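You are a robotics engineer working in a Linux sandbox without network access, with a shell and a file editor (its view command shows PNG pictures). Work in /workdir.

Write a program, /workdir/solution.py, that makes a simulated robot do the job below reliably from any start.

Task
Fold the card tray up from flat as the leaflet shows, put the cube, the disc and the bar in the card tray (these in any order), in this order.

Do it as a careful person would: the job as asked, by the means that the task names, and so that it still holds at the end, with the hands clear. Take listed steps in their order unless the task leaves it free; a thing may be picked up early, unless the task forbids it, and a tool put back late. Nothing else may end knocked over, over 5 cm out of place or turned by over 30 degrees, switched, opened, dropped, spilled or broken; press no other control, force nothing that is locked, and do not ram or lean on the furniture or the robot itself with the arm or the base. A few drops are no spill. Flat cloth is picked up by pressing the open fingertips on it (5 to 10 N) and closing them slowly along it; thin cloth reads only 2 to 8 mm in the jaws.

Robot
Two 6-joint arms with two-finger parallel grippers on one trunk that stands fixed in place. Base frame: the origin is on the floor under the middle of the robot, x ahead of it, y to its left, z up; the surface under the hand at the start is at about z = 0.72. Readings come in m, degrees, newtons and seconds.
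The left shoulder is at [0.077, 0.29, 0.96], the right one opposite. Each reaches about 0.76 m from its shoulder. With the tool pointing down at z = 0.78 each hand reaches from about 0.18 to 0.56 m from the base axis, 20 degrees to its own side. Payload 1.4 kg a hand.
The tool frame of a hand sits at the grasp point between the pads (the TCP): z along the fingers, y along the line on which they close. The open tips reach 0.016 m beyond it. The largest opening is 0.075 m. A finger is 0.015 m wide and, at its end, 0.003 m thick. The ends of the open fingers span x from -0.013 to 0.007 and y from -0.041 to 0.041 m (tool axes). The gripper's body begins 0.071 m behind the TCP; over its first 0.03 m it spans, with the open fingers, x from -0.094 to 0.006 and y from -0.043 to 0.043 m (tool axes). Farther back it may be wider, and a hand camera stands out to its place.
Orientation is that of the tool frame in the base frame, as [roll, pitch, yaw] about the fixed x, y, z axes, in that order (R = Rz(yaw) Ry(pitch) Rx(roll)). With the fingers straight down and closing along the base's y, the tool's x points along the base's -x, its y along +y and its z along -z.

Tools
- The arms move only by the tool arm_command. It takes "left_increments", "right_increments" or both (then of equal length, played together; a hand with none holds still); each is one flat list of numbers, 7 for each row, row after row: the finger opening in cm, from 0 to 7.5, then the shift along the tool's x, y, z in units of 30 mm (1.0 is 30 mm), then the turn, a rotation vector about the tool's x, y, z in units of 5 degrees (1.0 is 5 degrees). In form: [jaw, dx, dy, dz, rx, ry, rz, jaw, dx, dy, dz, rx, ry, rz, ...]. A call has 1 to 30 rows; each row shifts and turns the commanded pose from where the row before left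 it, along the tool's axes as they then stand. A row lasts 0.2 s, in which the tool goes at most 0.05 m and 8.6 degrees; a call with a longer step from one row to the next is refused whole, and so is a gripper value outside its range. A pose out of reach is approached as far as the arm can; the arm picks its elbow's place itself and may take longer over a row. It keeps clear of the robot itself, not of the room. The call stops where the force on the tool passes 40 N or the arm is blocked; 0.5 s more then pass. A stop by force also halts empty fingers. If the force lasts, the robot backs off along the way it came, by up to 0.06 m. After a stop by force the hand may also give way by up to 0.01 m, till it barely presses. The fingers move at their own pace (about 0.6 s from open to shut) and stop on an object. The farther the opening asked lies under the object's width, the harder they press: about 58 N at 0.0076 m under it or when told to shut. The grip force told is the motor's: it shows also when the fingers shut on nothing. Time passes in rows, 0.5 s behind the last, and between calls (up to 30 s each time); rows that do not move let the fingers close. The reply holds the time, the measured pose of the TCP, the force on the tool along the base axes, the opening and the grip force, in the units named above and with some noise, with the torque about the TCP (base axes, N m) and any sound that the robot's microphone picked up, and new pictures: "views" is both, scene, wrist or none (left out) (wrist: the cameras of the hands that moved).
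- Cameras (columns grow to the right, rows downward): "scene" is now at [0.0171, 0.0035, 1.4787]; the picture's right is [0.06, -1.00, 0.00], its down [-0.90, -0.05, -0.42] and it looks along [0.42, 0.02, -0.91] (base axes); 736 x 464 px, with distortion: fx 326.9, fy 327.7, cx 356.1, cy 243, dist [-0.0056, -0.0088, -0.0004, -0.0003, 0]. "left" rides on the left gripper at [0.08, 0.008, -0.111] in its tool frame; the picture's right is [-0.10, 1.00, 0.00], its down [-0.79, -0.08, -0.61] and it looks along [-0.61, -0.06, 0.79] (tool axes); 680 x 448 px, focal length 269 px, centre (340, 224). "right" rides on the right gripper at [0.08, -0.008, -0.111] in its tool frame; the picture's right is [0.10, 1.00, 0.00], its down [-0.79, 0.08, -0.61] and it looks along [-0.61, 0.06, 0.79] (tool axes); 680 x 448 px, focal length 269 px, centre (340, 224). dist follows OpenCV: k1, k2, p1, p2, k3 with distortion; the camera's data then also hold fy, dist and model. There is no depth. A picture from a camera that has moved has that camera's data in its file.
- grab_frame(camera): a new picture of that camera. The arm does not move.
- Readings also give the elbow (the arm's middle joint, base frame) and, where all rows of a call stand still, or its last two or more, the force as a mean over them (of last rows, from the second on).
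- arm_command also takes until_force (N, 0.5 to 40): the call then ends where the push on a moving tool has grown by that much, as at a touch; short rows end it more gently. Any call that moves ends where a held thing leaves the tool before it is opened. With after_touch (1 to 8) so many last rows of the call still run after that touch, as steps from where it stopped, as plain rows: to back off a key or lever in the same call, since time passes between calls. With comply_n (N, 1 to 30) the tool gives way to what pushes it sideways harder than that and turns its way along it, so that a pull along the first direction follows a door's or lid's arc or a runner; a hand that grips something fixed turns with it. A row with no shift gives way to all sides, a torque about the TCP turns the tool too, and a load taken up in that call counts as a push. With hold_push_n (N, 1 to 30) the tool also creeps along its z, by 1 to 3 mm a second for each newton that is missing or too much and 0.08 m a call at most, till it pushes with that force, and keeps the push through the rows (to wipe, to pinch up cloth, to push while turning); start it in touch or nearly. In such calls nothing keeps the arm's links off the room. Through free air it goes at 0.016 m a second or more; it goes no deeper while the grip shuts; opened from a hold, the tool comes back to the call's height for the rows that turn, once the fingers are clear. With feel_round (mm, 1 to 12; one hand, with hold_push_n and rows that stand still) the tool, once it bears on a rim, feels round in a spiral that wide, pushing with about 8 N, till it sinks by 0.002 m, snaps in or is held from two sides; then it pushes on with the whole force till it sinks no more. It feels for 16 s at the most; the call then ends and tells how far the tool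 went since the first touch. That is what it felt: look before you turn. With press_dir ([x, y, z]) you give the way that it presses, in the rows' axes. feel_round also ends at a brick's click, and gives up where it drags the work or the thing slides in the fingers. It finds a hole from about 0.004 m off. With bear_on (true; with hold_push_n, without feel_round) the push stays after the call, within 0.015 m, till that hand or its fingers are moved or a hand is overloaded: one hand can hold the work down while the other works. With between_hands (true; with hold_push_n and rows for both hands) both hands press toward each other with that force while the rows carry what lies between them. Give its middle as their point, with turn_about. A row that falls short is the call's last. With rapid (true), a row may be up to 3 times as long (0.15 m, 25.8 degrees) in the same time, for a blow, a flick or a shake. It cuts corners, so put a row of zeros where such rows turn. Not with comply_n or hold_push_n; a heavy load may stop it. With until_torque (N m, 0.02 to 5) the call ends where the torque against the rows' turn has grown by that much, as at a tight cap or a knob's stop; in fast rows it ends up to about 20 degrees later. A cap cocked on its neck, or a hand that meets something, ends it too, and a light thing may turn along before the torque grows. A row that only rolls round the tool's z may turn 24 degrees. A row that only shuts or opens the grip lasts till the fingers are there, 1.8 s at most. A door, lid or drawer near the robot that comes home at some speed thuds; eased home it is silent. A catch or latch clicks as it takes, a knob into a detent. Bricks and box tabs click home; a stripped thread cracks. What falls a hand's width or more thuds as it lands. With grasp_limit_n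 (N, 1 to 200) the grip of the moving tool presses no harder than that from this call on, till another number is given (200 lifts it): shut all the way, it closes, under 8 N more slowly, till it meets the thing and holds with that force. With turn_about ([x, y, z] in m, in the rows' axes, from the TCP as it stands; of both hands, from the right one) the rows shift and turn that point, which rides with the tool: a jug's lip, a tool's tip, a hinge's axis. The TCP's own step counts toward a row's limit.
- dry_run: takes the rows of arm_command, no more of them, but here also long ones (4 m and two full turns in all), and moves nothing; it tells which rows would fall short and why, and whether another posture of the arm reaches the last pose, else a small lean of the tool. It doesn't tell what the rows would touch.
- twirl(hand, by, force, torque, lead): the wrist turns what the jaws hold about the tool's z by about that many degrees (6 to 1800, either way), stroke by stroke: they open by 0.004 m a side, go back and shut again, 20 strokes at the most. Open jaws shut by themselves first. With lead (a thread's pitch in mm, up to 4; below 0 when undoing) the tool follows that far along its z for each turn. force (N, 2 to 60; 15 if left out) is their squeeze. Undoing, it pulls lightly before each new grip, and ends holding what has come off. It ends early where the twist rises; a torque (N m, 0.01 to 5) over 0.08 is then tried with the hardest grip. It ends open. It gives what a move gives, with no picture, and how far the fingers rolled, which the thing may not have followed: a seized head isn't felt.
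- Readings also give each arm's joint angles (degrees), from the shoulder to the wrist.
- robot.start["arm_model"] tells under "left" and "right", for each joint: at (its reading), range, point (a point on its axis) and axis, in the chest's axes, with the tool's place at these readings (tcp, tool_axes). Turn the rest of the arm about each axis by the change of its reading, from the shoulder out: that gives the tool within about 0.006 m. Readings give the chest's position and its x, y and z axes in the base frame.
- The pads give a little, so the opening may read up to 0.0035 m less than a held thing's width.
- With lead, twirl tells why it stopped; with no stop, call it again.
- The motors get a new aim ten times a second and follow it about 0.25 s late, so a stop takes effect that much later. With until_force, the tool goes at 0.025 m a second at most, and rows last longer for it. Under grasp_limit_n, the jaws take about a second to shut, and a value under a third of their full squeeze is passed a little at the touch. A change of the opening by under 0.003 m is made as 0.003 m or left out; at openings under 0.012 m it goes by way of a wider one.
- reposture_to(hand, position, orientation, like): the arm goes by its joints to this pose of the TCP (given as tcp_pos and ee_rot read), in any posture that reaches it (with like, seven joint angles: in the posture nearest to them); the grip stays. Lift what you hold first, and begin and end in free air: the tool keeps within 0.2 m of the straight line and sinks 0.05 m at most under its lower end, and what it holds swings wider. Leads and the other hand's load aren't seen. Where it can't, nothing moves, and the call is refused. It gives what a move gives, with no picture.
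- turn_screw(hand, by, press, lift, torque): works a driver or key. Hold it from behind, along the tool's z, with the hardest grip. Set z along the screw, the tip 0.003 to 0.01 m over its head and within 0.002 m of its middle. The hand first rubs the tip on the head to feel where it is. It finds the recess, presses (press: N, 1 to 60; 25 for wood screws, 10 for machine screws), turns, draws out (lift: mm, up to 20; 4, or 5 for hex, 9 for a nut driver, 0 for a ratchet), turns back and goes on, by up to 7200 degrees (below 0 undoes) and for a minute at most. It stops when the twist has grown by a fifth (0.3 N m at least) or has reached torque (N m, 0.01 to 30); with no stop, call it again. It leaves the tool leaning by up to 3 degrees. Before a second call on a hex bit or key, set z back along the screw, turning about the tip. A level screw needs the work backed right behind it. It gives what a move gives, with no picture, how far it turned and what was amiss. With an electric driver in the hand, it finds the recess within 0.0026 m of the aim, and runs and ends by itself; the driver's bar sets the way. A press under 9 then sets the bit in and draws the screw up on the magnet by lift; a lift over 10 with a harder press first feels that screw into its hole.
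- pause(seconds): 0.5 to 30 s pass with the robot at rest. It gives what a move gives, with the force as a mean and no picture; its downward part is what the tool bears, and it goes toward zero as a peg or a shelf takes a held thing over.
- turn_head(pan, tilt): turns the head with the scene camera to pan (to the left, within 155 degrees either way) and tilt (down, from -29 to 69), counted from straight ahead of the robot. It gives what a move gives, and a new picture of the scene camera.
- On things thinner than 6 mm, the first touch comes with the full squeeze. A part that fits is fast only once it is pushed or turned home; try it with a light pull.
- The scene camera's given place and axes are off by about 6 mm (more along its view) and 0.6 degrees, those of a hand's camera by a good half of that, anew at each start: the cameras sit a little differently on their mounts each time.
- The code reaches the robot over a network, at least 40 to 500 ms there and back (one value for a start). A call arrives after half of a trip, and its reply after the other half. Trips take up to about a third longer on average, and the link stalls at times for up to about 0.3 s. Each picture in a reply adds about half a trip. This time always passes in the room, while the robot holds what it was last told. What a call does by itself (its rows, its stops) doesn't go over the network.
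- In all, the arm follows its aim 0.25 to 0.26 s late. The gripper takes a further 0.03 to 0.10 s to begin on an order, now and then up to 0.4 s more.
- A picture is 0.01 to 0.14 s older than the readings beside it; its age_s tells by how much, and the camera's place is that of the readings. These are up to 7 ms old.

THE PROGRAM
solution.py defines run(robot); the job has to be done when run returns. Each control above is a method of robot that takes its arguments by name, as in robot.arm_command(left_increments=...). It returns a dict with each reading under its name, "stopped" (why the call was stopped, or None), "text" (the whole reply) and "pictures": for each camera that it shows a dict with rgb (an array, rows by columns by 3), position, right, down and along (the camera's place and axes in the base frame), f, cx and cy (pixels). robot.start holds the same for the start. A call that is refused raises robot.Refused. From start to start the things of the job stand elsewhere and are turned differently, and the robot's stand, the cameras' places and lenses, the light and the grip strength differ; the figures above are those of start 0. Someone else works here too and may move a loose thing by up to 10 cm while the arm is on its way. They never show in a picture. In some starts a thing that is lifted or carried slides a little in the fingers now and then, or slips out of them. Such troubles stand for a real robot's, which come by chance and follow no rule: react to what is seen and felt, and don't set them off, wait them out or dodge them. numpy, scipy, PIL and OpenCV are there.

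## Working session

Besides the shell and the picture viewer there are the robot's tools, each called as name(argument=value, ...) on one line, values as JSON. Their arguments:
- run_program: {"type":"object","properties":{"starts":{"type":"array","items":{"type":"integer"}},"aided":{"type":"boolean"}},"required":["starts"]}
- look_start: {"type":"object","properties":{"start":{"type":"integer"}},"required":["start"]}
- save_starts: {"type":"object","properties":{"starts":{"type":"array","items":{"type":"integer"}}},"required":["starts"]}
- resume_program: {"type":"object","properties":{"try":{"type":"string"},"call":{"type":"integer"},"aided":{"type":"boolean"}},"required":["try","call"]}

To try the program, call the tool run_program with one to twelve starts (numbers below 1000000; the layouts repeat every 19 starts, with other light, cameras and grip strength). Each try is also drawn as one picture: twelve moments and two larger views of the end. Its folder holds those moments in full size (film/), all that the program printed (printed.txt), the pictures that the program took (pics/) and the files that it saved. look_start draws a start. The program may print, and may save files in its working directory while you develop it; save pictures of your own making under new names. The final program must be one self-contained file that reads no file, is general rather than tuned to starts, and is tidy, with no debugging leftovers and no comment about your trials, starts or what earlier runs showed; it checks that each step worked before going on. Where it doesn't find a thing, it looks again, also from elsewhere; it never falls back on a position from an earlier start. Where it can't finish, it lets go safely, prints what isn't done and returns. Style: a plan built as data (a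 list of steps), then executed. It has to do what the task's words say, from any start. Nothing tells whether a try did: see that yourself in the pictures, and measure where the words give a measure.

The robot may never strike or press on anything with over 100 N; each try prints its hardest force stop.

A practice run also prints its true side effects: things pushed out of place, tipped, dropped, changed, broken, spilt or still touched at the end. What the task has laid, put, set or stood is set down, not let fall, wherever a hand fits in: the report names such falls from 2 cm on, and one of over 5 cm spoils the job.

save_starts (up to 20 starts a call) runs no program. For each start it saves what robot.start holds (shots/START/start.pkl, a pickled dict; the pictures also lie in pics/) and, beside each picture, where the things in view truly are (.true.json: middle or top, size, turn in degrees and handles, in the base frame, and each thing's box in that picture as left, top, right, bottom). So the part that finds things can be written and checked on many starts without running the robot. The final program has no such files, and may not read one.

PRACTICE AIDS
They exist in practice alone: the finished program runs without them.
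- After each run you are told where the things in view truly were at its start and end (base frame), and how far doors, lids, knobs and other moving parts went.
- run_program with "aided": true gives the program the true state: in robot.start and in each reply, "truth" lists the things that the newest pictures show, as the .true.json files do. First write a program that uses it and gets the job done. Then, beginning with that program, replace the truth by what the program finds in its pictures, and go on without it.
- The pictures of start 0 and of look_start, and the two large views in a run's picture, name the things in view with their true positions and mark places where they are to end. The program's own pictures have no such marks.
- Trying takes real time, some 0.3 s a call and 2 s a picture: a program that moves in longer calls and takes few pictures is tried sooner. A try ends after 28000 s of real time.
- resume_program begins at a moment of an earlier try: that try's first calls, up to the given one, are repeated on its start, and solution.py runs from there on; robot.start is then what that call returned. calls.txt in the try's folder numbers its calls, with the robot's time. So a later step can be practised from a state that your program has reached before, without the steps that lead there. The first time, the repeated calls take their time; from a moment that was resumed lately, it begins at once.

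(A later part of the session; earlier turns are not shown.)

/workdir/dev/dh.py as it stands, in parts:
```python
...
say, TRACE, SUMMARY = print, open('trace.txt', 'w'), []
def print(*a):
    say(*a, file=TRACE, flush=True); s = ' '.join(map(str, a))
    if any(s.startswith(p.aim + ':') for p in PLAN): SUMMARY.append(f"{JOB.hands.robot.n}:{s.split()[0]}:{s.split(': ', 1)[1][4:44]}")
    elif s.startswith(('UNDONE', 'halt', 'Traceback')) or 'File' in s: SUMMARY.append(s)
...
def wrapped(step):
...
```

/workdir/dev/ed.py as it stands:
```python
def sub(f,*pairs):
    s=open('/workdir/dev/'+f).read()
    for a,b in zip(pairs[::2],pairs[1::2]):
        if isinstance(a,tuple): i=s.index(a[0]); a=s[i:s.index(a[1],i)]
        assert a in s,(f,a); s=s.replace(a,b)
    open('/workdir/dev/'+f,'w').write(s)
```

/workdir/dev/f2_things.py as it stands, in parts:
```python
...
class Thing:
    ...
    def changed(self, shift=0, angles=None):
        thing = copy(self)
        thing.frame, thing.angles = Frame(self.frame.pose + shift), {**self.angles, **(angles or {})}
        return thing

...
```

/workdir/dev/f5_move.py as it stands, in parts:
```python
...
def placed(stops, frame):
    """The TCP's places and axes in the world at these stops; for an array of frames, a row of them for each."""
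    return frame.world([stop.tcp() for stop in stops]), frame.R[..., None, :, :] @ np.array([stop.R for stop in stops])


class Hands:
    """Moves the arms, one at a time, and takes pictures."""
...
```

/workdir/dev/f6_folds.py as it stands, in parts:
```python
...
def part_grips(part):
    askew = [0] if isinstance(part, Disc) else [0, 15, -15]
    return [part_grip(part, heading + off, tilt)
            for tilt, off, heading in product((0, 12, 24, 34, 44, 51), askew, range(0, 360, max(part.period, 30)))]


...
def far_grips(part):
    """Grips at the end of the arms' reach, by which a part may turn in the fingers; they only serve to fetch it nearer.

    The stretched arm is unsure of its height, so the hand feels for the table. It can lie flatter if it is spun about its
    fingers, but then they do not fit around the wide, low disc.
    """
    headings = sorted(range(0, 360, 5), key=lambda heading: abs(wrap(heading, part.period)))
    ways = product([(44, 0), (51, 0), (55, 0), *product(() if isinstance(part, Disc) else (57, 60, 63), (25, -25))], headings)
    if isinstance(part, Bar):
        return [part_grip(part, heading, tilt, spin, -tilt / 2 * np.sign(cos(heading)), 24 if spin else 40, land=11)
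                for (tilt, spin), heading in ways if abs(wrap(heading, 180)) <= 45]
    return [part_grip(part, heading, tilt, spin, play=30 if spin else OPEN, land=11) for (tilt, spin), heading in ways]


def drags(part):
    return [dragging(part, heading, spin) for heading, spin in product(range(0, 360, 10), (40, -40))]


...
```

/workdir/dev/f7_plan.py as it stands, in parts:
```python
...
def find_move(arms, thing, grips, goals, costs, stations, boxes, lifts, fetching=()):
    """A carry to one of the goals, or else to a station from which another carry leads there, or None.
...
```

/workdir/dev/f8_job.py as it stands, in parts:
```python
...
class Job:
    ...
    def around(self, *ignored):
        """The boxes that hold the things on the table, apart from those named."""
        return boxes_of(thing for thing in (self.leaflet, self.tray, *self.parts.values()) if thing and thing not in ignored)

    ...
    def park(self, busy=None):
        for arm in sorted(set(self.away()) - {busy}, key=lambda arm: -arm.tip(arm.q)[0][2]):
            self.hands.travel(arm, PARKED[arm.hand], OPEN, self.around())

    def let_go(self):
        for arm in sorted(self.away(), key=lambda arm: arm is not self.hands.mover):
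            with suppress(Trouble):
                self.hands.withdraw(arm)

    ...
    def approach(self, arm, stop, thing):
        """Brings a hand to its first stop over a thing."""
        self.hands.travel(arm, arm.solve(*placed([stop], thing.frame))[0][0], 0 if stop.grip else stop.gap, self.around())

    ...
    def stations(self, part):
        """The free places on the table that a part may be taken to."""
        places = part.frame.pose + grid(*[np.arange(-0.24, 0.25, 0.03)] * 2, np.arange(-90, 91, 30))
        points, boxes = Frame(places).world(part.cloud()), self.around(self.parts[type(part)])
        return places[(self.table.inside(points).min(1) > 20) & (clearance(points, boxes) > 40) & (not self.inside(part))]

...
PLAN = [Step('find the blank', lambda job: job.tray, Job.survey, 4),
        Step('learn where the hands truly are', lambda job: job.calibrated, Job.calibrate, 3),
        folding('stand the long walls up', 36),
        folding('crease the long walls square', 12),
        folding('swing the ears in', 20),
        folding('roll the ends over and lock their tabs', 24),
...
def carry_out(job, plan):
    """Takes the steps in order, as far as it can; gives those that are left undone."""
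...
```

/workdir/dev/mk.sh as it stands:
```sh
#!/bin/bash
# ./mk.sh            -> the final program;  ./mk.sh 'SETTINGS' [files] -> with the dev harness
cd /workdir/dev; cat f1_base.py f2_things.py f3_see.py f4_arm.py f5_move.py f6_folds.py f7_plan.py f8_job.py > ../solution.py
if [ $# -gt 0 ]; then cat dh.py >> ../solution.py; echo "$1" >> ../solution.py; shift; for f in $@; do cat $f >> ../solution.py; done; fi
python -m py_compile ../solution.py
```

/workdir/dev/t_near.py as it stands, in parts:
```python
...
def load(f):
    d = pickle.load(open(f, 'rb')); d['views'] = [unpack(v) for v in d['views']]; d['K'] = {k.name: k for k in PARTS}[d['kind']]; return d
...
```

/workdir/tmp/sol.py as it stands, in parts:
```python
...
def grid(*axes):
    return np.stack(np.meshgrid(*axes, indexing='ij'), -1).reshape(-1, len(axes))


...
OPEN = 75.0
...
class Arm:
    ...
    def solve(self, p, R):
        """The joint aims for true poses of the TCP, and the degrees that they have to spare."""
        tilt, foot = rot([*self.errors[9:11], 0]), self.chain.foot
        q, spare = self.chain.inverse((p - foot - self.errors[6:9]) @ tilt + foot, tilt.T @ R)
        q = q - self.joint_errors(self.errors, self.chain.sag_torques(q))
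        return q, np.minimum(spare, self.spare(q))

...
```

run_program(starts=[164,170,5009,5014,4999,5047,5034,5018], aided=true)

```text
start 164: the program ran to its end; ended at 132 s after 58 calls; force stops 0; side effects: none; picture: runs/125_start164/film.png
truly, at the start (base frame, m): card tray middle [0.323, -0.147, 0.721], turned -164.0 degrees; cube middle [0.542, 0.105, 0.736], turned 125.0 degrees; card tray inside top [0.324, -0.151, 0.723], turned -164.0 degrees; disc middle [0.644, -0.122, 0.73], turned 100.0 degrees; bar middle [0.735, -0.018, 0.729], turned -149.0 degrees; card tray back wall middle [0.347, -0.232, 0.721], turned to 0.0 degrees (shut 90.0, open 0.0); card tray left back ear middle [0.464, -0.197, 0.721], turned to 0.0 degrees (shut 90.0, open 0.0); card tray left front ear middle [0.417, -0.03, 0.721], turned to 0.0 degrees (shut 90.0, open 0.0); card tray front wall middle [0.299, -0.062, 0.721], turned to 0.0 degrees (shut 90.0, open 0.0); card tray left outer wall middle [0.443, -0.113, 0.721], turned to 0.0 degrees (shut 90.0, open 0.0); leaflet middle [0.585, -0.424, 0.853], turned -137.0 degrees; card tray left wall top middle [0.472, -0.105, 0.721], turned to 0.0 degrees (shut 90.0, open 0.0); card tray right back ear middle [0.229, -0.263, 0.721], turned to 0.0 degrees (shut 90.0, open 0.0); card tray left inner wall middle [0.5, -0.097, 0.721], turned to 0.0 degrees (shut 90.0, open 0.0); card tray right outer wall middle [0.203, -0.181, 0.721], turned to 0.0 degrees (shut 90.0, open 0.0); card tray right front ear middle [0.182, -0.096, 0.721], turned to 0.0 degrees (shut 90.0, open 0.0)
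truly, at the end (base frame, m): card tray middle [0.323, -0.147, 0.721], turned -164.0 degrees; cube middle [0.542, 0.105, 0.736], turned 125.0 degrees; card tray inside top [0.324, -0.151, 0.723], turned -164.0 degrees; disc middle [0.644, -0.122, 0.73], turned 100.0 degrees; bar middle [0.677, 0.049, 0.729], turned -140.0 degrees; card tray right back ear middle [0.229, -0.263, 0.721], turned to 0.0 degrees (shut 90.0, open 0.0); card tray back wall middle [0.347, -0.232, 0.721], turned to 0.0 degrees (shut 90.0, open 0.0); card tray right outer wall middle [0.203, -0.181, 0.721], turned to 0.0 degrees (shut 90.0, open 0.0); black air hose middle [0.076, -0.491, 0.724]; black hose plug middle [0.174, -0.589, 0.727], turned 45.0 degrees; red air hose middle [0.043, -0.524, 0.724]; red hose plug middle [0.148, -0.629, 0.727], turned 45.0 degrees; card tray right front ear middle [0.182, -0.096, 0.721], turned to 0.0 degrees (shut 90.0, open 0.0); yellow air hose middle [0.01, -0.557, 0.724]; card tray left back ear middle [0.464, -0.197, 0.721], turned to 0.0 degrees (shut 90.0, open 0.0); leaflet middle [0.585, -0.424, 0.853], turned -137.0 degrees
truly, parts that move: card tray back wall turns from 90 (shut) to 0 (open) degrees: 0 at the start, 0 to 0 on the way, 0 at the end; card tray left back ear turns from 90 (shut) to 0 (open) degrees: 0 at the start, 0 to 0 on the way, 0 at the end; card tray left front ear turns from 90 (shut) to 0 (open) degrees: 0 at the start, 0 to 0 on the way, 0 at the end; card tray front wall turns from 90 (shut) to 0 (open) degrees: 0 at the start, 0 to 0 on the way, 0 at the end; card tray left outer wall turns from 90 (shut) to 0 (open) degrees: 0 at the start, 0 to 0 on the way, 0 at the end; card tray left wall top turns from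 90 (shut) to 0 (open) degrees: 0 at the start, 0 to 0 on the way, 0 at the end; card tray right back ear turns from 90 (shut) to 0 (open) degrees: 0 at the start, 0 to 0 on the way, 0 at the end; card tray left inner wall turns from 90 (shut) to 0 (open) degrees: 0 at the start, 0 to 0 on the way, 0 at the end
bar [715.7 -19.9 120. ] | tilt 57 q2 22 sink 17 push 7 tipz 2 | ok [660.1  43.4 131. ] calls 58 t 131

start 170: the program ran to its end; ended at 118 s after 54 calls; force stops 0; side effects: none; picture: runs/125_start170/film.png
truly, at the start (base frame, m): card tray middle [0.455, -0.091, 0.721], turned -166.0 degrees; cube middle [0.688, 0.019, 0.736], turned 19.0 degrees; card tray inside top [0.456, -0.095, 0.723], turned -166.0 degrees; disc middle [0.667, 0.118, 0.73], turned 31.0 degrees; bar middle [0.632, 0.239, 0.729], turned -3.0 degrees; card tray right back ear middle [0.356, -0.204, 0.721], turned to 0.0 degrees (shut 90.0, open 0.0); card tray right outer wall middle [0.333, -0.12, 0.721], turned to 0.0 degrees (shut 90.0, open 0.0); card tray right wall top middle [0.304, -0.127, 0.721], turned to 0.0 degrees (shut 90.0, open 0.0); card tray right inner wall middle [0.276, -0.134, 0.721], turned to 0.0 degrees (shut 90.0, open 0.0); card tray back wall middle [0.475, -0.177, 0.721], turned to 0.0 degrees (shut 90.0, open 0.0); card tray right front ear middle [0.316, -0.035, 0.721], turned to 0.0 degrees (shut 90.0, open 0.0); card tray front wall middle [0.434, -0.005, 0.721], turned to 0.0 degrees (shut 90.0, open 0.0); card tray left back ear middle [0.594, -0.147, 0.721], turned to 0.0 degrees (shut 90.0, open 0.0); card tray left outer wall middle [0.576, -0.062, 0.721], turned to 0.0 degrees (shut 90.0, open 0.0); black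 air hose middle [0.182, -0.385, 0.724]; card tray left front ear middle [0.553, 0.022, 0.721], turned to 0.0 degrees (shut 90.0, open 0.0)
truly, at the end (base frame, m): card tray middle [0.455, -0.091, 0.721], turned -166.0 degrees; cube middle [0.688, 0.019, 0.736], turned 19.0 degrees; card tray inside top [0.456, -0.095, 0.723], turned -166.0 degrees; disc middle [0.667, 0.118, 0.73], turned 31.0 degrees; bar middle [0.562, 0.187, 0.729], turned 0.0 degrees; black air hose middle [0.182, -0.385, 0.724]; red air hose middle [0.149, -0.418, 0.724]; black hose plug middle [0.28, -0.483, 0.727], turned 45.0 degrees; yellow air hose middle [0.116, -0.451, 0.724]; red hose plug middle [0.254, -0.523, 0.727], turned 45.0 degrees; yellow hose plug middle [0.221, -0.556, 0.727], turned 45.0 degrees; card tray right back ear middle [0.356, -0.204, 0.721], turned to 0.0 degrees (shut 90.0, open 0.0); card tray right inner wall middle [0.276, -0.134, 0.721], turned to 0.0 degrees (shut 90.0, open 0.0); card tray right wall top middle [0.304, -0.127, 0.721], turned to 0.0 degrees (shut 90.0, open 0.0); card tray right outer wall middle [0.333, -0.12, 0.721], turned to 0.0 degrees (shut 90.0, open 0.0); card tray right front ear middle [0.316, -0.035, 0.721], turned to 0.0 degrees (shut 90.0, open 0.0)
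truly, parts that move: card tray right back ear turns from 90 (shut) to 0 (open) degrees: 0 at the start, 0 to 0 on the way, 0 at the end; card tray right outer wall turns from 90 (shut) to 0 (open) degrees: 0 at the start, 0 to 0 on the way, 0 at the end; card tray right wall top turns from 90 (shut) to 0 (open) degrees: 0 at the start, 0 to 0 on the way, 0 at the end; card tray right inner wall turns from 90 (shut) to 0 (open) degrees: 0 at the start, 0 to 0 on the way, 0 at the end; card tray back wall turns from 90 (shut) to 0 (open) degrees: 0 at the start, 0 to 0 on the way, 0 at the end; card tray right front ear turns from 90 (shut) to 0 (open) degrees: 0 at the start, 0 to 0 on the way, 0 at the end; card tray front wall turns from 90 (shut) to 0 (open) degrees: 0 at the start, 0 to 0 on the way, 0 at the end; card tray left back ear turns from 90 (shut) to 0 (open) degrees: 0 at the start, 0 to 0 on the way, 0 at the end
bar [635.6 239.5  87.9] | tilt 44 q2 50 sink 9 push 9 tipz -3 | the left hand does not hold what it should calls 54 t 118

start 5009: the program ran to its end; ended at 126 s after 58 calls; force stops 0; side effects: none; picture: runs/125_start5009/film.png
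truly, at the start (base frame, m): card tray middle [0.323, -0.147, 0.721], turned -164.0 degrees; cube middle [0.542, 0.105, 0.736], turned 125.0 degrees; card tray inside top [0.324, -0.151, 0.723], turned -164.0 degrees; disc middle [0.644, -0.122, 0.73], turned 100.0 degrees; bar middle [0.735, -0.018, 0.729], turned -149.0 degrees; card tray back wall middle [0.347, -0.232, 0.721], turned to 0.0 degrees (shut 90.0, open 0.0); card tray left back ear middle [0.464, -0.197, 0.721], turned to 0.0 degrees (shut 90.0, open 0.0); card tray left outer wall middle [0.443, -0.113, 0.721], turned to 0.0 degrees (shut 90.0, open 0.0); card tray left front ear middle [0.417, -0.03, 0.721], turned to 0.0 degrees (shut 90.0, open 0.0); card tray front wall middle [0.299, -0.062, 0.721], turned to 0.0 degrees (shut 90.0, open 0.0); card tray left wall top middle [0.472, -0.105, 0.721], turned to 0.0 degrees (shut 90.0, open 0.0); card tray right back ear middle [0.229, -0.263, 0.721], turned to 0.0 degrees (shut 90.0, open 0.0); card tray right outer wall middle [0.203, -0.181, 0.721], turned to 0.0 degrees (shut 90.0, open 0.0); card tray left inner wall middle [0.5, -0.097, 0.721], turned to 0.0 degrees (shut 90.0, open 0.0); card tray right front ear middle [0.182, -0.096, 0.721], turned to 0.0 degrees (shut 90.0, open 0.0); leaflet middle [0.585, -0.424, 0.853], turned -137.0 degrees
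truly, at the end (base frame, m): card tray middle [0.323, -0.147, 0.721], turned -164.0 degrees; cube middle [0.542, 0.105, 0.736], turned 125.0 degrees; card tray inside top [0.324, -0.151, 0.723], turned -164.0 degrees; disc middle [0.644, -0.122, 0.73], turned 100.0 degrees; bar middle [0.686, 0.048, 0.729], turned -138.0 degrees; card tray right back ear middle [0.229, -0.263, 0.721], turned to 0.0 degrees (shut 90.0, open 0.0); card tray back wall middle [0.347, -0.232, 0.721], turned to 0.0 degrees (shut 90.0, open 0.0); black air hose middle [0.076, -0.491, 0.724]; card tray right outer wall middle [0.203, -0.181, 0.721], turned to 0.0 degrees (shut 90.0, open 0.0); black hose plug middle [0.174, -0.589, 0.727], turned 45.0 degrees; red air hose middle [0.043, -0.524, 0.724]; red hose plug middle [0.148, -0.629, 0.727], turned 45.0 degrees; card tray right front ear middle [0.182, -0.096, 0.721], turned to 0.0 degrees (shut 90.0, open 0.0); yellow air hose middle [0.01, -0.557, 0.724]; card tray left back ear middle [0.464, -0.197, 0.721], turned to 0.0 degrees (shut 90.0, open 0.0); leaflet middle [0.585, -0.424, 0.853], turned -137.0 degrees
truly, parts that move: card tray back wall turns from 90 (shut) to 0 (open) degrees: 0 at the start, 0 to 0 on the way, 0 at the end; card tray left back ear turns from 90 (shut) to 0 (open) degrees: 0 at the start, 0 to 0 on the way, 0 at the end; card tray left outer wall turns from 90 (shut) to 0 (open) degrees: 0 at the start, 0 to 0 on the way, 0 at the end; card tray left front ear turns from 90 (shut) to 0 (open) degrees: 0 at the start, 0 to 0 on the way, 0 at the end; card tray front wall turns from 90 (shut) to 0 (open) degrees: 0 at the start, 0 to 0 on the way, 0 at the end; card tray left wall top turns from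 90 (shut) to 0 (open) degrees: 0 at the start, 0 to 0 on the way, 0 at the end; card tray right back ear turns from 90 (shut) to 0 (open) degrees: 0 at the start, 0 to 0 on the way, 0 at the end; card tray right outer wall turns from 90 (shut) to 0 (open) degrees: 0 at the start, 0 to 0 on the way, 0 at the end
bar [716.6 -18.3 124. ] | tilt 60 q2 32 sink 10 push 9 tipz 6 | ok [669.   44.6 135. ] calls 58 t 126

start 5014: the program ran to its end; ended at 123 s after 57 calls; force stops 0; side effects: none; picture: runs/125_start5014/film.png
truly, at the start (base frame, m): card tray middle [0.318, -0.131, 0.721], turned -165.0 degrees; cube middle [0.403, 0.051, 0.736], turned -155.0 degrees; card tray inside top [0.319, -0.135, 0.723], turned -165.0 degrees; disc middle [0.579, -0.029, 0.73], turned 83.0 degrees; bar middle [0.715, 0.043, 0.729], turned -137.0 degrees; card tray front wall middle [0.296, -0.046, 0.721], turned to 0.0 degrees (shut 90.0, open 0.0); card tray left front ear middle [0.414, -0.017, 0.721], turned to 0.0 degrees (shut 90.0, open 0.0); card tray left outer wall middle [0.439, -0.1, 0.721], turned to 0.0 degrees (shut 90.0, open 0.0); card tray right front ear middle [0.178, -0.078, 0.721], turned to 0.0 degrees (shut 90.0, open 0.0); card tray back wall middle [0.341, -0.217, 0.721], turned to 0.0 degrees (shut 90.0, open 0.0); card tray left wall top middle [0.468, -0.092, 0.721], turned to 0.0 degrees (shut 90.0, open 0.0); card tray right back ear middle [0.222, -0.246, 0.721], turned to 0.0 degrees (shut 90.0, open 0.0); card tray right outer wall middle [0.197, -0.163, 0.721], turned to 0.0 degrees (shut 90.0, open 0.0); card tray left inner wall middle [0.497, -0.085, 0.721], turned to 0.0 degrees (shut 90.0, open 0.0);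 card tray left back ear middle [0.458, -0.184, 0.721], turned to 0.0 degrees (shut 90.0, open 0.0); leaflet middle [0.647, -0.339, 0.853], turned -124.0 degrees
truly, at the end (base frame, m): card tray middle [0.318, -0.131, 0.721], turned -165.0 degrees; cube middle [0.403, 0.051, 0.736], turned -155.0 degrees; card tray inside top [0.319, -0.135, 0.723], turned -165.0 degrees; disc middle [0.579, -0.029, 0.73], turned 83.0 degrees; bar middle [0.645, 0.051, 0.729], turned -125.0 degrees; card tray right back ear middle [0.222, -0.246, 0.721], turned to 0.0 degrees (shut 90.0, open 0.0); black air hose middle [0.076, -0.491, 0.724]; card tray back wall middle [0.341, -0.217, 0.721], turned to 0.0 degrees (shut 90.0, open 0.0); black hose plug middle [0.174, -0.589, 0.727], turned 45.0 degrees; card tray right outer wall middle [0.197, -0.163, 0.721], turned to 0.0 degrees (shut 90.0, open 0.0); red air hose middle [0.043, -0.524, 0.724]; red hose plug middle [0.148, -0.629, 0.727], turned 45.0 degrees; yellow air hose middle [0.01, -0.557, 0.724]; card tray right front ear middle [0.178, -0.078, 0.721], turned to 0.0 degrees (shut 90.0, open 0.0); yellow hose plug middle [0.115, -0.662, 0.727], turned 45.0 degrees; card tray left back ear middle [0.458, -0.184, 0.721], turned to 0.0 degrees (shut 90.0, open 0.0)
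truly, parts that move: card tray front wall turns from 90 (shut) to 0 (open) degrees: 0 at the start, 0 to 0 on the way, 0 at the end; card tray left front ear turns from 90 (shut) to 0 (open) degrees: 0 at the start, 0 to 0 on the way, 0 at the end; card tray left outer wall turns from 90 (shut) to 0 (open) degrees: 0 at the start, 0 to 0 on the way, 0 at the end; card tray right front ear turns from 90 (shut) to 0 (open) degrees: 0 at the start, 0 to 0 on the way, 0 at the end; card tray back wall turns from 90 (shut) to 0 (open) degrees: 0 at the start, 0 to 0 on the way, 0 at the end; card tray left wall top turns from 90 (shut) to 0 (open) degrees: 0 at the start, 0 to 0 on the way, 0 at the end; card tray right back ear turns from 90 (shut) to 0 (open) degrees: 0 at the start, 0 to 0 on the way, 0 at the end; card tray right outer wall turns from 90 (shut) to 0 (open) degrees: 0 at the start, 0 to 0 on the way, 0 at the end
bar [712.9  43.3 135. ] | tilt 51 q2 33 sink 12 push 8 tipz -3 | ok [644.7  50.7 142.1] calls 57 t 123

start 4999: the program ran to its end; ended at 86 s after 42 calls; force stops 0; side effects: none; picture: runs/125_start4999/film.png
truly, at the start (base frame, m): card tray middle [0.429, -0.195, 0.721], turned -111.0 degrees; cube middle [0.526, 0.097, 0.736], turned -98.0 degrees; card tray inside top [0.433, -0.197, 0.723], turned -111.0 degrees; disc middle [0.707, 0.04, 0.73], turned -138.0 degrees; bar middle [0.657, 0.102, 0.729], turned -77.0 degrees; card tray front wall middle [0.347, -0.164, 0.721], turned to 0.0 degrees (shut 90.0, open 0.0); card tray left front ear middle [0.392, -0.05, 0.721], turned to 0.0 degrees (shut 90.0, open 0.0); card tray right front ear middle [0.305, -0.278, 0.721], turned to 0.0 degrees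 (shut 90.0, open 0.0); card tray left outer wall middle [0.474, -0.078, 0.721], turned to 0.0 degrees (shut 90.0, open 0.0); card tray right outer wall middle [0.385, -0.312, 0.721], turned to 0.0 degrees (shut 90.0, open 0.0); card tray back wall middle [0.512, -0.226, 0.721], turned to 0.0 degrees (shut 90.0, open 0.0); card tray left wall top middle [0.484, -0.05, 0.721], turned to 0.0 degrees (shut 90.0, open 0.0); card tray right wall top middle [0.374, -0.34, 0.721], turned to 0.0 degrees (shut 90.0, open 0.0); card tray left inner wall middle [0.495, -0.023, 0.721], turned to 0.0 degrees (shut 90.0, open 0.0); card tray left back ear middle [0.554, -0.112, 0.721], turned to 0.0 degrees (shut 90.0, open 0.0); card tray right inner wall middle [0.364, -0.367, 0.721], turned to 0.0 degrees (shut 90.0, open 0.0)
truly, at the end (base frame, m): card tray middle [0.429, -0.195, 0.721], turned -111.0 degrees; cube middle [0.526, 0.097, 0.736], turned -98.0 degrees; card tray inside top [0.433, -0.197, 0.723], turned -111.0 degrees; disc middle [0.707, 0.04, 0.73], turned -138.0 degrees; bar middle [0.657, 0.102, 0.729], turned -77.0 degrees; black air hose middle [0.147, -0.421, 0.724]; card tray right front ear middle [0.305, -0.278, 0.721], turned to 0.0 degrees (shut 90.0, open 0.0); red air hose middle [0.114, -0.453, 0.724]; black hose plug middle [0.245, -0.518, 0.727], turned 45.0 degrees; card tray right inner wall middle [0.364, -0.367, 0.721], turned to 0.0 degrees (shut 90.0, open 0.0); card tray right wall top middle [0.374, -0.34, 0.721], turned to 0.0 degrees (shut 90.0, open 0.0); card tray right outer wall middle [0.385, -0.312, 0.721], turned to 0.0 degrees (shut 90.0, open 0.0); yellow air hose middle [0.081, -0.486, 0.724]; red hose plug middle [0.219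, -0.558, 0.727], turned 45.0 degrees; yellow hose plug middle [0.186, -0.592, 0.727], turned 45.0 degrees; card tray front wall middle [0.347, -0.164, 0.721], turned to 0.0 degrees (shut 90.0, open 0.0)
truly, parts that move: card tray front wall turns from 90 (shut) to 0 (open) degrees: 0 at the start, 0 to 0 on the way, 0 at the end; card tray left front ear turns from 90 (shut) to 0 (open) degrees: 0 at the start, 0 to 0 on the way, 0 at the end; card tray right front ear turns from 90 (shut) to 0 (open) degrees: 0 at the start, 0 to 0 on the way, 0 at the end; card tray left outer wall turns from 90 (shut) to 0 (open) degrees: 0 at the start, 0 to 0 on the way, 0 at the end; card tray right outer wall turns from 90 (shut) to 0 (open) degrees: 0 at the start, 0 to 0 on the way, 0 at the end; card tray back wall turns from 90 (shut) to 0 (open) degrees: 0 at the start, 0 to 0 on the way, 0 at the end; card tray left wall top turns from 90 (shut) to 0 (open) degrees: 0 at the start, 0 to 0 on the way, 0 at the end; card tray right wall top turns from 90 (shut) to 0 (open) degrees: 0 at the start, 0 to 0 on the way, 0 at the end
 calls 42 t 86

start 5047: the program ran to its end; ended at 118 s after 58 calls; force stops 0; side effects: none; picture: runs/125_start5047/film.png
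truly, at the start (base frame, m): card tray middle [0.323, -0.147, 0.721], turned -164.0 degrees; cube middle [0.542, 0.105, 0.736], turned 125.0 degrees; card tray inside top [0.324, -0.151, 0.723], turned -164.0 degrees; disc middle [0.644, -0.122, 0.73], turned 100.0 degrees; bar middle [0.735, -0.018, 0.729], turned -149.0 degrees; card tray back wall middle [0.347, -0.232, 0.721], turned to 0.0 degrees (shut 90.0, open 0.0); card tray front wall middle [0.299, -0.062, 0.721], turned to 0.0 degrees (shut 90.0, open 0.0); card tray right outer wall middle [0.203, -0.181, 0.721], turned to 0.0 degrees (shut 90.0, open 0.0); card tray right back ear middle [0.229, -0.263, 0.721], turned to 0.0 degrees (shut 90.0, open 0.0); card tray right wall top middle [0.174, -0.189, 0.721], turned to 0.0 degrees (shut 90.0, open 0.0); card tray right front ear middle [0.182, -0.096, 0.721], turned to 0.0 degrees (shut 90.0, open 0.0); card tray right inner wall middle [0.146, -0.197, 0.721], turned to 0.0 degrees (shut 90.0, open 0.0); card tray left front ear middle [0.417, -0.03, 0.721], turned to 0.0 degrees (shut 90.0, open 0.0); card tray left outer wall middle [0.443, -0.113, 0.721], turned to 0.0 degrees (shut 90.0, open 0.0); card tray left back ear middle [0.464, -0.197, 0.721], turned to 0.0 degrees (shut 90.0, open 0.0); card tray left wall top middle [0.472, -0.105, 0.721], turned to 0.0 degrees (shut 90.0, open 0.0)
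truly, at the end (base frame, m): card tray middle [0.323, -0.147, 0.721], turned -164.0 degrees; cube middle [0.542, 0.105, 0.736], turned 125.0 degrees; card tray inside top [0.324, -0.151, 0.723], turned -164.0 degrees; disc middle [0.644, -0.122, 0.73], turned 100.0 degrees; bar middle [0.67, 0.039, 0.729], turned -141.0 degrees; card tray right back ear middle [0.229, -0.263, 0.721], turned to 0.0 degrees (shut 90.0, open 0.0); card tray back wall middle [0.347, -0.232, 0.721], turned to 0.0 degrees (shut 90.0, open 0.0); card tray right outer wall middle [0.203, -0.181, 0.721], turned to 0.0 degrees (shut 90.0, open 0.0); black air hose middle [0.076, -0.491, 0.724]; black hose plug middle [0.174, -0.589, 0.727], turned 45.0 degrees; red air hose middle [0.043, -0.524, 0.724]; red hose plug middle [0.148, -0.629, 0.727], turned 45.0 degrees; card tray right front ear middle [0.182, -0.096, 0.721], turned to 0.0 degrees (shut 90.0, open 0.0); yellow air hose middle [0.01, -0.557, 0.724]; card tray left back ear middle [0.464, -0.197, 0.721], turned to 0.0 degrees (shut 90.0, open 0.0); leaflet middle [0.585, -0.424, 0.853], turned -137.0 degrees
truly, parts that move: card tray back wall turns from 90 (shut) to 0 (open) degrees: 0 at the start, 0 to 0 on the way, 0 at the end; card tray front wall turns from 90 (shut) to 0 (open) degrees: 0 at the start, 0 to 0 on the way, 0 at the end; card tray right outer wall turns from 90 (shut) to 0 (open) degrees: 0 at the start, 0 to 0 on the way, 0 at the end; card tray right back ear turns from 90 (shut) to 0 (open) degrees: 0 at the start, 0 to 0 on the way, 0 at the end; card tray right wall top turns from 90 (shut) to 0 (open) degrees: 0 at the start, 0 to 0 on the way, 0 at the end; card tray right front ear turns from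 90 (shut) to 0 (open) degrees: 0 at the start, 0 to 0 on the way, 0 at the end; card tray right inner wall turns from 90 (shut) to 0 (open) degrees: 0 at the start, 0 to 0 on the way, 0 at the end; card tray left front ear turns from 90 (shut) to 0 (open) degrees: 0 at the start, 0 to 0 on the way, 0 at the end
bar [717.6 -23.8 123.7] | tilt 57 q2 28 sink 14 push 7 tipz 6 | ok [652.5  32.4 131. ] calls 58 t 118

start 5034: the program ran to its end; ended at 181 s after 77 calls; force stops 0; side effects: none; picture: runs/125_start5034/film.png
truly, at the start (base frame, m): card tray middle [0.455, -0.091, 0.721], turned -166.0 degrees; cube middle [0.688, 0.019, 0.736], turned 19.0 degrees; card tray inside top [0.456, -0.095, 0.723], turned -166.0 degrees; disc middle [0.667, 0.118, 0.73], turned 31.0 degrees; bar middle [0.632, 0.239, 0.729], turned -3.0 degrees; card tray right back ear middle [0.356, -0.204, 0.721], turned to 0.0 degrees (shut 90.0, open 0.0); card tray right outer wall middle [0.333, -0.12, 0.721], turned to 0.0 degrees (shut 90.0, open 0.0); card tray right wall top middle [0.304, -0.127, 0.721], turned to 0.0 degrees (shut 90.0, open 0.0); card tray right inner wall middle [0.276, -0.134, 0.721], turned to 0.0 degrees (shut 90.0, open 0.0); card tray back wall middle [0.475, -0.177, 0.721], turned to 0.0 degrees (shut 90.0, open 0.0); card tray right front ear middle [0.316, -0.035, 0.721], turned to 0.0 degrees (shut 90.0, open 0.0); card tray front wall middle [0.434, -0.005, 0.721], turned to 0.0 degrees (shut 90.0, open 0.0); card tray left back ear middle [0.594, -0.147, 0.721], turned to 0.0 degrees (shut 90.0, open 0.0); card tray left outer wall middle [0.576, -0.062, 0.721], turned to 0.0 degrees (shut 90.0, open 0.0); black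 air hose middle [0.182, -0.385, 0.724]; card tray left front ear middle [0.553, 0.022, 0.721], turned to 0.0 degrees (shut 90.0, open 0.0)
truly, at the end (base frame, m): card tray middle [0.449, -0.093, 0.721], turned -165.0 degrees; cube middle [0.456, 0.11, 0.736], turned 4.0 degrees; card tray inside top [0.45, -0.097, 0.723], turned -165.0 degrees; disc middle [0.667, 0.118, 0.73], turned 31.0 degrees; bar middle [0.562, 0.182, 0.729], turned -39.0 degrees; black air hose middle [0.182, -0.385, 0.724]; red air hose middle [0.149, -0.418, 0.724]; black hose plug middle [0.28, -0.483, 0.727], turned 45.0 degrees; yellow air hose middle [0.116, -0.451, 0.724]; red hose plug middle [0.254, -0.523, 0.727], turned 45.0 degrees; yellow hose plug middle [0.221, -0.556, 0.727], turned 45.0 degrees; card tray right back ear middle [0.353, -0.207, 0.722], turned to 0.0 degrees (shut 90.0, open 0.0); card tray right inner wall middle [0.271, -0.139, 0.722], turned to -0.0 degrees (shut 90.0, open 0.0); card tray right wall top middle [0.299, -0.132, 0.722], turned to -0.0 degrees (shut 90.0, open 0.0); card tray right outer wall middle [0.328, -0.124, 0.722], turned to 0.0 degrees (shut 90.0, open 0.0); card tray right front ear middle [0.309, -0.039, 0.722], turned to 0.0 degrees (shut 90.0, open 0.0)
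truly, parts that move: card tray right back ear turns from 90 (shut) to 0 (open) degrees: 0 at the start, 0 to 0 on the way, 0 at the end; card tray right outer wall turns from 90 (shut) to 0 (open) degrees: 0 at the start, 0 to 0 on the way, 0 at the end; card tray right wall top turns from 90 (shut) to 0 (open) degrees: 0 at the start, 0 to 0 on the way, -0 at the end; card tray right inner wall turns from 90 (shut) to 0 (open) degrees: 0 at the start, 0 to 0 on the way, -0 at the end; card tray back wall turns from 90 (shut) to 0 (open) degrees: 0 at the start, 0 to 0 on the way, -0 at the end; card tray right front ear turns from 90 (shut) to 0 (open) degrees: 0 at the start, 0 to 0 on the way, 0 at the end; card tray front wall turns from 90 (shut) to 0 (open) degrees: 0 at the start, 0 to 0 on the way, 0 at the end; card tray left back ear turns from 90 (shut) to 0 (open) degrees: 0 at the start, 0 to 0 on the way, 0 at the end
bar [635.7 239.8  86. ] | tilt 44 q2 44 sink 12 push 11 tipz -2 | ok [565.9 182.4  49. ] | cube [684.1  16.9  10. ] | tilt 51 q2 24 sink 16 push 10 tipz -1 | the left arm was held up: out of reach calls 77 t 181

start 5018: the program ran to its end; ended at 82 s after 42 calls; force stops 0; side effects: none; picture: runs/125_start5018/film.png
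truly, at the start (base frame, m): card tray middle [0.429, -0.195, 0.721], turned -111.0 degrees; cube middle [0.526, 0.097, 0.736], turned -98.0 degrees; card tray inside top [0.433, -0.197, 0.723], turned -111.0 degrees; disc middle [0.707, 0.04, 0.73], turned -138.0 degrees; bar middle [0.657, 0.102, 0.729], turned -77.0 degrees; card tray front wall middle [0.347, -0.164, 0.721], turned to 0.0 degrees (shut 90.0, open 0.0); card tray right front ear middle [0.305, -0.278, 0.721], turned to 0.0 degrees (shut 90.0, open 0.0); card tray right outer wall middle [0.385, -0.312, 0.721], turned to 0.0 degrees (shut 90.0, open 0.0); card tray back wall middle [0.512, -0.226, 0.721], turned to 0.0 degrees (shut 90.0, open 0.0); card tray right wall top middle [0.374, -0.34, 0.721], turned to 0.0 degrees (shut 90.0, open 0.0); card tray left front ear middle [0.392, -0.05, 0.721], turned to 0.0 degrees (shut 90.0, open 0.0); card tray left outer wall middle [0.474, -0.078, 0.721], turned to 0.0 degrees (shut 90.0, open 0.0); card tray right back ear middle [0.467, -0.34, 0.721], turned to 0.0 degrees (shut 90.0, open 0.0); card tray right inner wall middle [0.364, -0.367, 0.721], turned to 0.0 degrees (shut 90.0, open 0.0); card tray left wall top middle [0.484, -0.05, 0.721], turned to 0.0 degrees (shut 90.0, open 0.0); card tray left back ear middle [0.554, -0.112, 0.721], turned to 0.0 degrees (shut 90.0, open 0.0)
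truly, at the end (base frame, m): card tray middle [0.429, -0.195, 0.721], turned -111.0 degrees; cube middle [0.526, 0.097, 0.736], turned -98.0 degrees; card tray inside top [0.433, -0.197, 0.723], turned -111.0 degrees; disc middle [0.707, 0.04, 0.73], turned -138.0 degrees; bar middle [0.657, 0.102, 0.729], turned -77.0 degrees; black air hose middle [0.147, -0.421, 0.724]; card tray right front ear middle [0.305, -0.278, 0.721], turned to 0.0 degrees (shut 90.0, open 0.0); red air hose middle [0.114, -0.453, 0.724]; card tray right inner wall middle [0.364, -0.367, 0.721], turned to 0.0 degrees (shut 90.0, open 0.0); black hose plug middle [0.245, -0.518, 0.727], turned 45.0 degrees; card tray right wall top middle [0.374, -0.34, 0.721], turned to 0.0 degrees (shut 90.0, open 0.0); card tray right outer wall middle [0.385, -0.312, 0.721], turned to 0.0 degrees (shut 90.0, open 0.0); yellow air hose middle [0.081, -0.486, 0.724]; red hose plug middle [0.219, -0.558, 0.727], turned 45.0 degrees; yellow hose plug middle [0.186, -0.592, 0.727], turned 45.0 degrees; card tray front wall middle [0.347, -0.164, 0.721], turned to 0.0 degrees (shut 90.0, open 0.0)
truly, parts that move: card tray front wall turns from 90 (shut) to 0 (open) degrees: 0 at the start, 0 to 0 on the way, 0 at the end; card tray right front ear turns from 90 (shut) to 0 (open) degrees: 0 at the start, 0 to 0 on the way, 0 at the end; card tray right outer wall turns from 90 (shut) to 0 (open) degrees: 0 at the start, 0 to 0 on the way, 0 at the end; card tray back wall turns from 90 (shut) to 0 (open) degrees: 0 at the start, 0 to 0 on the way, 0 at the end; card tray right wall top turns from 90 (shut) to 0 (open) degrees: 0 at the start, 0 to 0 on the way, 0 at the end; card tray left front ear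 turns from 90 (shut) to 0 (open) degrees: 0 at the start, 0 to 0 on the way, 0 at the end; card tray left outer wall turns from 90 (shut) to 0 (open) degrees: 0 at the start, 0 to 0 on the way, 0 at the end; card tray right back ear turns from 90 (shut) to 0 (open) degrees: 0 at the start, 0 to 0 on the way, 0 at the end
 calls 42 t 82
```

```bash
cd /workdir/dev; ./mk.sh; cat > t_tail.py <<'E'
import pickle, sys, numpy as np
np.set_printoptions(precision=0, suppress=True, linewidth=200)
log = pickle.load(open(f'/workdir/runs/{sys.argv[1]}/log.pkl', 'rb')); h = sys.argv[4] if len(sys.argv) > 4 else 'left'
for n, name, kw, o in log:
    if int(sys.argv[2]) <= n <= int(sys.argv[3]) and name != 'grab_frame':
        inc = np.array(kw.get(h + '_increments', [0] * 7)).reshape(-1, 7)
        print(n, name[:3], len(inc), f'jaw {inc[-1, 0] * 10:.0f}', np.array(o[h + '_tcp_pos']) * 1000, np.array(o[h + '_joint angles']), np.array(o[h + '_ft_force']), f"w {o[h + '_gripper_width'] * 1000:.1f}", (o['stopped'] or '')[:50], *[l[:230] for l in o['text'].split('\n') if 'out of reach' in l])
E
python t_tail.py 125_start170 43 54; python t_tail.py 125_start5034 60 77
```

```text
43 arm 17 jaw 58 [630. 211. 809.] [ 16.  66.   0.  47.  45. 129.  58.] [-10.   3.   1.] w 58.0 
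45 arm 9 jaw 58 [633. 216. 739.] [ 16.  72.   0.  50.  35. 130.  58.] [-1. -1.  2.] w 58.0 
46 arm 1 jaw 58 [632. 216. 736.] [ 16.  73.   0.  50.  35. 130.  58.] [-1. -0.  2.] w 58.0 
47 arm 1 jaw 58 [632. 216. 735.] [ 16.  73.   0.  50.  34. 130.  58.] [-3.  0.  5.] w 58.0 
48 arm 1 jaw 58 [632. 216. 734.] [ 16.  73.   0.  50.  34. 130.  58.] [-8.  1.  9.] w 57.8 
50 arm 6 jaw 0 [634. 216. 734.] [ 16.  73.   0.  51.  33. 130.  57.] [-7. -2.  9.] w 0.0 
51 arm 5 jaw 30 [637. 214. 736.] [ 16.  72.   0.  52.  32. 130.  57.] [ 8. -4. -2.] w 29.8 
52 arm 12 jaw 30 [571. 147. 828.] [ 26.  56.   0.  62.  47. 133.  69.] [ 8. -4. -2.] w 30.0 
53 arm 16 jaw 75 [236. 267. 979.] [ 10. -22.   0. 122.  68.  90.   1.] [ 3. -1.  2.] w 74.8 
60 arm 10 jaw 75 [684.  15. 742.] [26. 88.  0. 24. 19. 99.  9.] [-8.  6.  3.] w 75.0 
61 arm 1 jaw 75 [683.  14. 739.] [26. 88.  0. 24. 19. 99.  9.] [-8.  3.  4.] w 75.0 
62 arm 1 jaw 75 [684.  15. 737.] [26. 89.  0. 24. 18. 99.  9.] [ 2. -0.  2.] w 75.0 
63 arm 1 jaw 75 [685.  14. 734.] [26. 90.  0. 22. 19. 99.  9.] [-5.  1.  2.] w 75.0 
64 arm 1 jaw 75 [685.  15. 733.] [26. 90.  0. 22. 18. 99.  9.] [-5.  3.  7.] w 75.0 
65 arm 1 jaw 75 [685.  14. 733.] [26. 89.  0. 25. 17. 99.  9.] [ 2. -2.  7.] w 74.9 
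66 arm 1 jaw 75 [685.  14. 732.] [26. 89.  0. 25. 16. 99.  9.] [-8.  4. 10.] w 74.9 
68 arm 6 jaw 0 [689.  13. 733.] [ 26.  90.   0.  23.  16. 100.  10.] [-8.  4.  6.] w 44.2 
69 arm 27 jaw 0 [459. 109. 743.] [ 26.  39.   0. 129. -36.  91.   2.] [ 3. -3. -7.] w 43.8 
70 arm 4 jaw 0 [460. 108. 736.] [ 26.  41.   0. 129. -38.  90.   2.] [-3.  1.  1.] w 43.8 
71 arm 7 jaw 75 [457. 109. 734.] [ 26.  41.   0. 129. -37.  90.   2.] [ 0.  1. -0.] w 74.8  left hand out of reach, approached as far as the arm can: row 1 (row 1: the arm can't take that pose from this posture; short by 0.0 m and 3.0 degrees)
72 rep 1 jaw 0 [457. 109. 734.] [ 26.  41.   0. 129. -37.  90.   2.] [0. 1. 0.] w 74.8 
73 arm 5 jaw 75 [457. 109. 734.] [ 26.  41.   0. 129. -37.  90.   2.] [ 0.  0. -0.] w 74.8 
74 arm 11 jaw 75 [374. 150. 823.] [ 25.   7.   0. 151. -26.  90.   2.] [ 3. -2. -2.] w 74.8 
75 arm 30 jaw 75 [ 361.  276. 1148.] [  5. -27.   0. 102.  47.  89.  -9.] [-1.  2.  3.] w 74.8 
76 arm 9 jaw 75 [237. 267. 977.] [ 11. -22.   0. 122.  68.  90.   1.] [2. 1. 1.] w 74.8 
```

```bash
cd /workdir/dev; python - <<'E'
import cv2, numpy as np, glob
R='/workdir/runs/'
def im(r,k):
    f=sorted(glob.glob(R+r+'/pics/*left.png'))[k]
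    a=cv2.imread(f)[:340,120:560]; a=np.clip(a*1.4,0,255).astype(np.uint8); a=cv2.resize(a,(330,255)); cv2.putText(a,r[9:]+' '+f.split('/')[-1][:3],(5,18),0,.6,(0,255,255),2); return a
a=[im('125_start170',-2),im('125_start170',-1),im('125_start164',-1),im('125_start5009',-1),im('125_start5047',-1),im('125_start5014',-1),im('125_start5034',-3),im('125_start5034',-1)]
cv2.imwrite('o1.png',np.vstack([np.hstack(a[:4]),np.hstack(a[4:])]))
E
```

```text
(no output)
```

View /workdir/dev/o1.png

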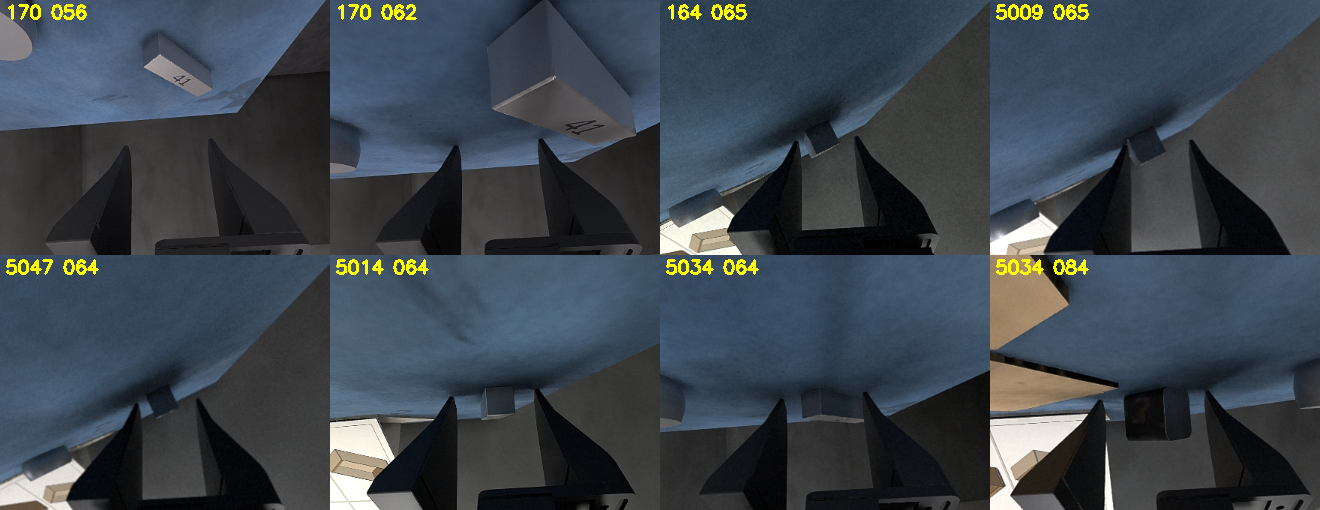

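```bash
cd /workdir/dev; python - <<'E'
from ed import sub
sub('f6_folds.py', "24 if spin else 40, land=11)", "32 if spin else 40, land=11)", "play=30 if spin else OPEN, land=11)", "play=OPEN, land=11)")
E
cat > x7.py <<'E'

def experiment(job):
    carry_out(job, [wrapped(s) for s in PLAN[:2]])
    real = job.parts[Bar]; _play = Hands.play
    def slow(self, arm, rows, *a, **k):
        if SLOW and len(rows) > 12:
            way = np.vstack([[*arm.aim, rows[0, 6]], rows])
            n = np.maximum(1, np.abs(np.diff(way[:, 2])) * 12 / np.maximum(way[1:, 2] + arm.chain.bend, 8))
            marks = np.r_[0, np.cumsum(n)]; steps = np.linspace(0, marks[-1], int(marks[-1]) + 1)[1:]
            rows = np.column_stack([np.interp(steps, marks, c) for c in way.T])
        return _play(self, arm, rows, *a, **k)
    Hands.play = slow
    global SLOW
    for dx, dy, dyaw in ((0.02, -0.01, 0), (0.027, -0.02, 0), (0.03, -0.025, 10), (0.035, -0.035, 0), (0.025, -0.05, -10), (0.04, -0.02, 5)):
        part = real.changed((dx, dy, dyaw)); boxes = job.around(real, job.tray)
        goals = grid([0.38, 0.42], [-0.12, -0.06], np.arange(0, 360, 30))
        move = find_move(job.arms, part, part_grips(part), goals, np.zeros(len(goals)), job.stations(part), boxes, (68,), (drags(part),))
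        if not move: SUMMARY.append('none'); continue
        arm, grip = move[:2]; q, spare = arm.solve(*placed(grip, part.frame))
        s = f'{arm.hand[0]}@{job.hands.robot.n} q2 {q[0, 2]:.0f}/{q[1, 2]:.0f}'
        for SLOW in (False, True):
            try: job.approach(arm, grip[0], part); s += ' ok'
            except Trouble as t: s += ' ' + str(t)[27:75]; job.let_go()
            SLOW = False; job.park()
        SUMMARY.append(s)
E
./mk.sh 'FIRST=0' x7.py
```

```text
(no output)
```

run_program(starts=[164], aided=true)

```text
start 164: the program ran to its end; ended at 208 s after 62 calls; force stops 0; side effects: none; picture: runs/126_start164/film.png
truly, at the start (base frame, m): card tray middle [0.323, -0.147, 0.721], turned -164.0 degrees; cube middle [0.542, 0.105, 0.736], turned 125.0 degrees; card tray inside top [0.324, -0.151, 0.723], turned -164.0 degrees; disc middle [0.644, -0.122, 0.73], turned 100.0 degrees; bar middle [0.735, -0.018, 0.729], turned -149.0 degrees; card tray back wall middle [0.347, -0.232, 0.721], turned to 0.0 degrees (shut 90.0, open 0.0); card tray left back ear middle [0.464, -0.197, 0.721], turned to 0.0 degrees (shut 90.0, open 0.0); card tray left front ear middle [0.417, -0.03, 0.721], turned to 0.0 degrees (shut 90.0, open 0.0); card tray front wall middle [0.299, -0.062, 0.721], turned to 0.0 degrees (shut 90.0, open 0.0); card tray left outer wall middle [0.443, -0.113, 0.721], turned to 0.0 degrees (shut 90.0, open 0.0); leaflet middle [0.585, -0.424, 0.853], turned -137.0 degrees; card tray left wall top middle [0.472, -0.105, 0.721], turned to 0.0 degrees (shut 90.0, open 0.0); card tray right back ear middle [0.229, -0.263, 0.721], turned to 0.0 degrees (shut 90.0, open 0.0); card tray left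 inner wall middle [0.5, -0.097, 0.721], turned to 0.0 degrees (shut 90.0, open 0.0); card tray right outer wall middle [0.203, -0.181, 0.721], turned to 0.0 degrees (shut 90.0, open 0.0); card tray right front ear middle [0.182, -0.096, 0.721], turned to 0.0 degrees (shut 90.0, open 0.0)
truly, at the end (base frame, m): card tray middle [0.323, -0.147, 0.721], turned -164.0 degrees; cube middle [0.542, 0.105, 0.736], turned 125.0 degrees; card tray inside top [0.324, -0.151, 0.723], turned -164.0 degrees; disc middle [0.644, -0.122, 0.73], turned 100.0 degrees; bar middle [0.735, -0.018, 0.729], turned -149.0 degrees; card tray right back ear middle [0.229, -0.263, 0.721], turned to 0.0 degrees (shut 90.0, open 0.0); card tray back wall middle [0.347, -0.232, 0.721], turned to 0.0 degrees (shut 90.0, open 0.0); card tray right wall top middle [0.174, -0.189, 0.721], turned to 0.0 degrees (shut 90.0, open 0.0); card tray right outer wall middle [0.203, -0.181, 0.721], turned to 0.0 degrees (shut 90.0, open 0.0); card tray right inner wall middle [0.146, -0.197, 0.721], turned to 0.0 degrees (shut 90.0, open 0.0); black air hose middle [0.076, -0.491, 0.724]; black hose plug middle [0.174, -0.589, 0.727], turned 45.0 degrees; red air hose middle [0.043, -0.524, 0.724]; black hose plug middle [-0.022, -0.393, 0.727], turned -135.0 degrees; red hose plug middle [0.148, -0.629, 0.727], turned 45.0 degrees; card tray right front ear middle [0.182, -0.096, 0.721], turned to 0.0 degrees (shut 90.0, open 0.0)
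truly, parts that move: card tray back wall turns from 90 (shut) to 0 (open) degrees: 0 at the start, 0 to 0 on the way, 0 at the end; card tray left back ear turns from 90 (shut) to 0 (open) degrees: 0 at the start, 0 to 0 on the way, 0 at the end; card tray left front ear turns from 90 (shut) to 0 (open) degrees: 0 at the start, 0 to 0 on the way, 0 at the end; card tray front wall turns from 90 (shut) to 0 (open) degrees: 0 at the start, 0 to 0 on the way, 0 at the end; card tray left outer wall turns from 90 (shut) to 0 (open) degrees: 0 at the start, 0 to 0 on the way, 0 at the end; card tray left wall top turns from 90 (shut) to 0 (open) degrees: 0 at the start, 0 to 0 on the way, 0 at the end; card tray right back ear turns from 90 (shut) to 0 (open) degrees: 0 at the start, 0 to 0 on the way, 0 at the end; card tray left inner wall turns from 90 (shut) to 0 (open) degrees: 0 at the start, 0 to 0 on the way, 0 at the end
r@42 q2 36/36 ok ok | r@46 q2 34/33 ok ok | r@50 q2 33/32 ok ok | r@54 q2 32/30 ok ok | r@58 q2 49/40 ok ok | none calls 62 t 208
```

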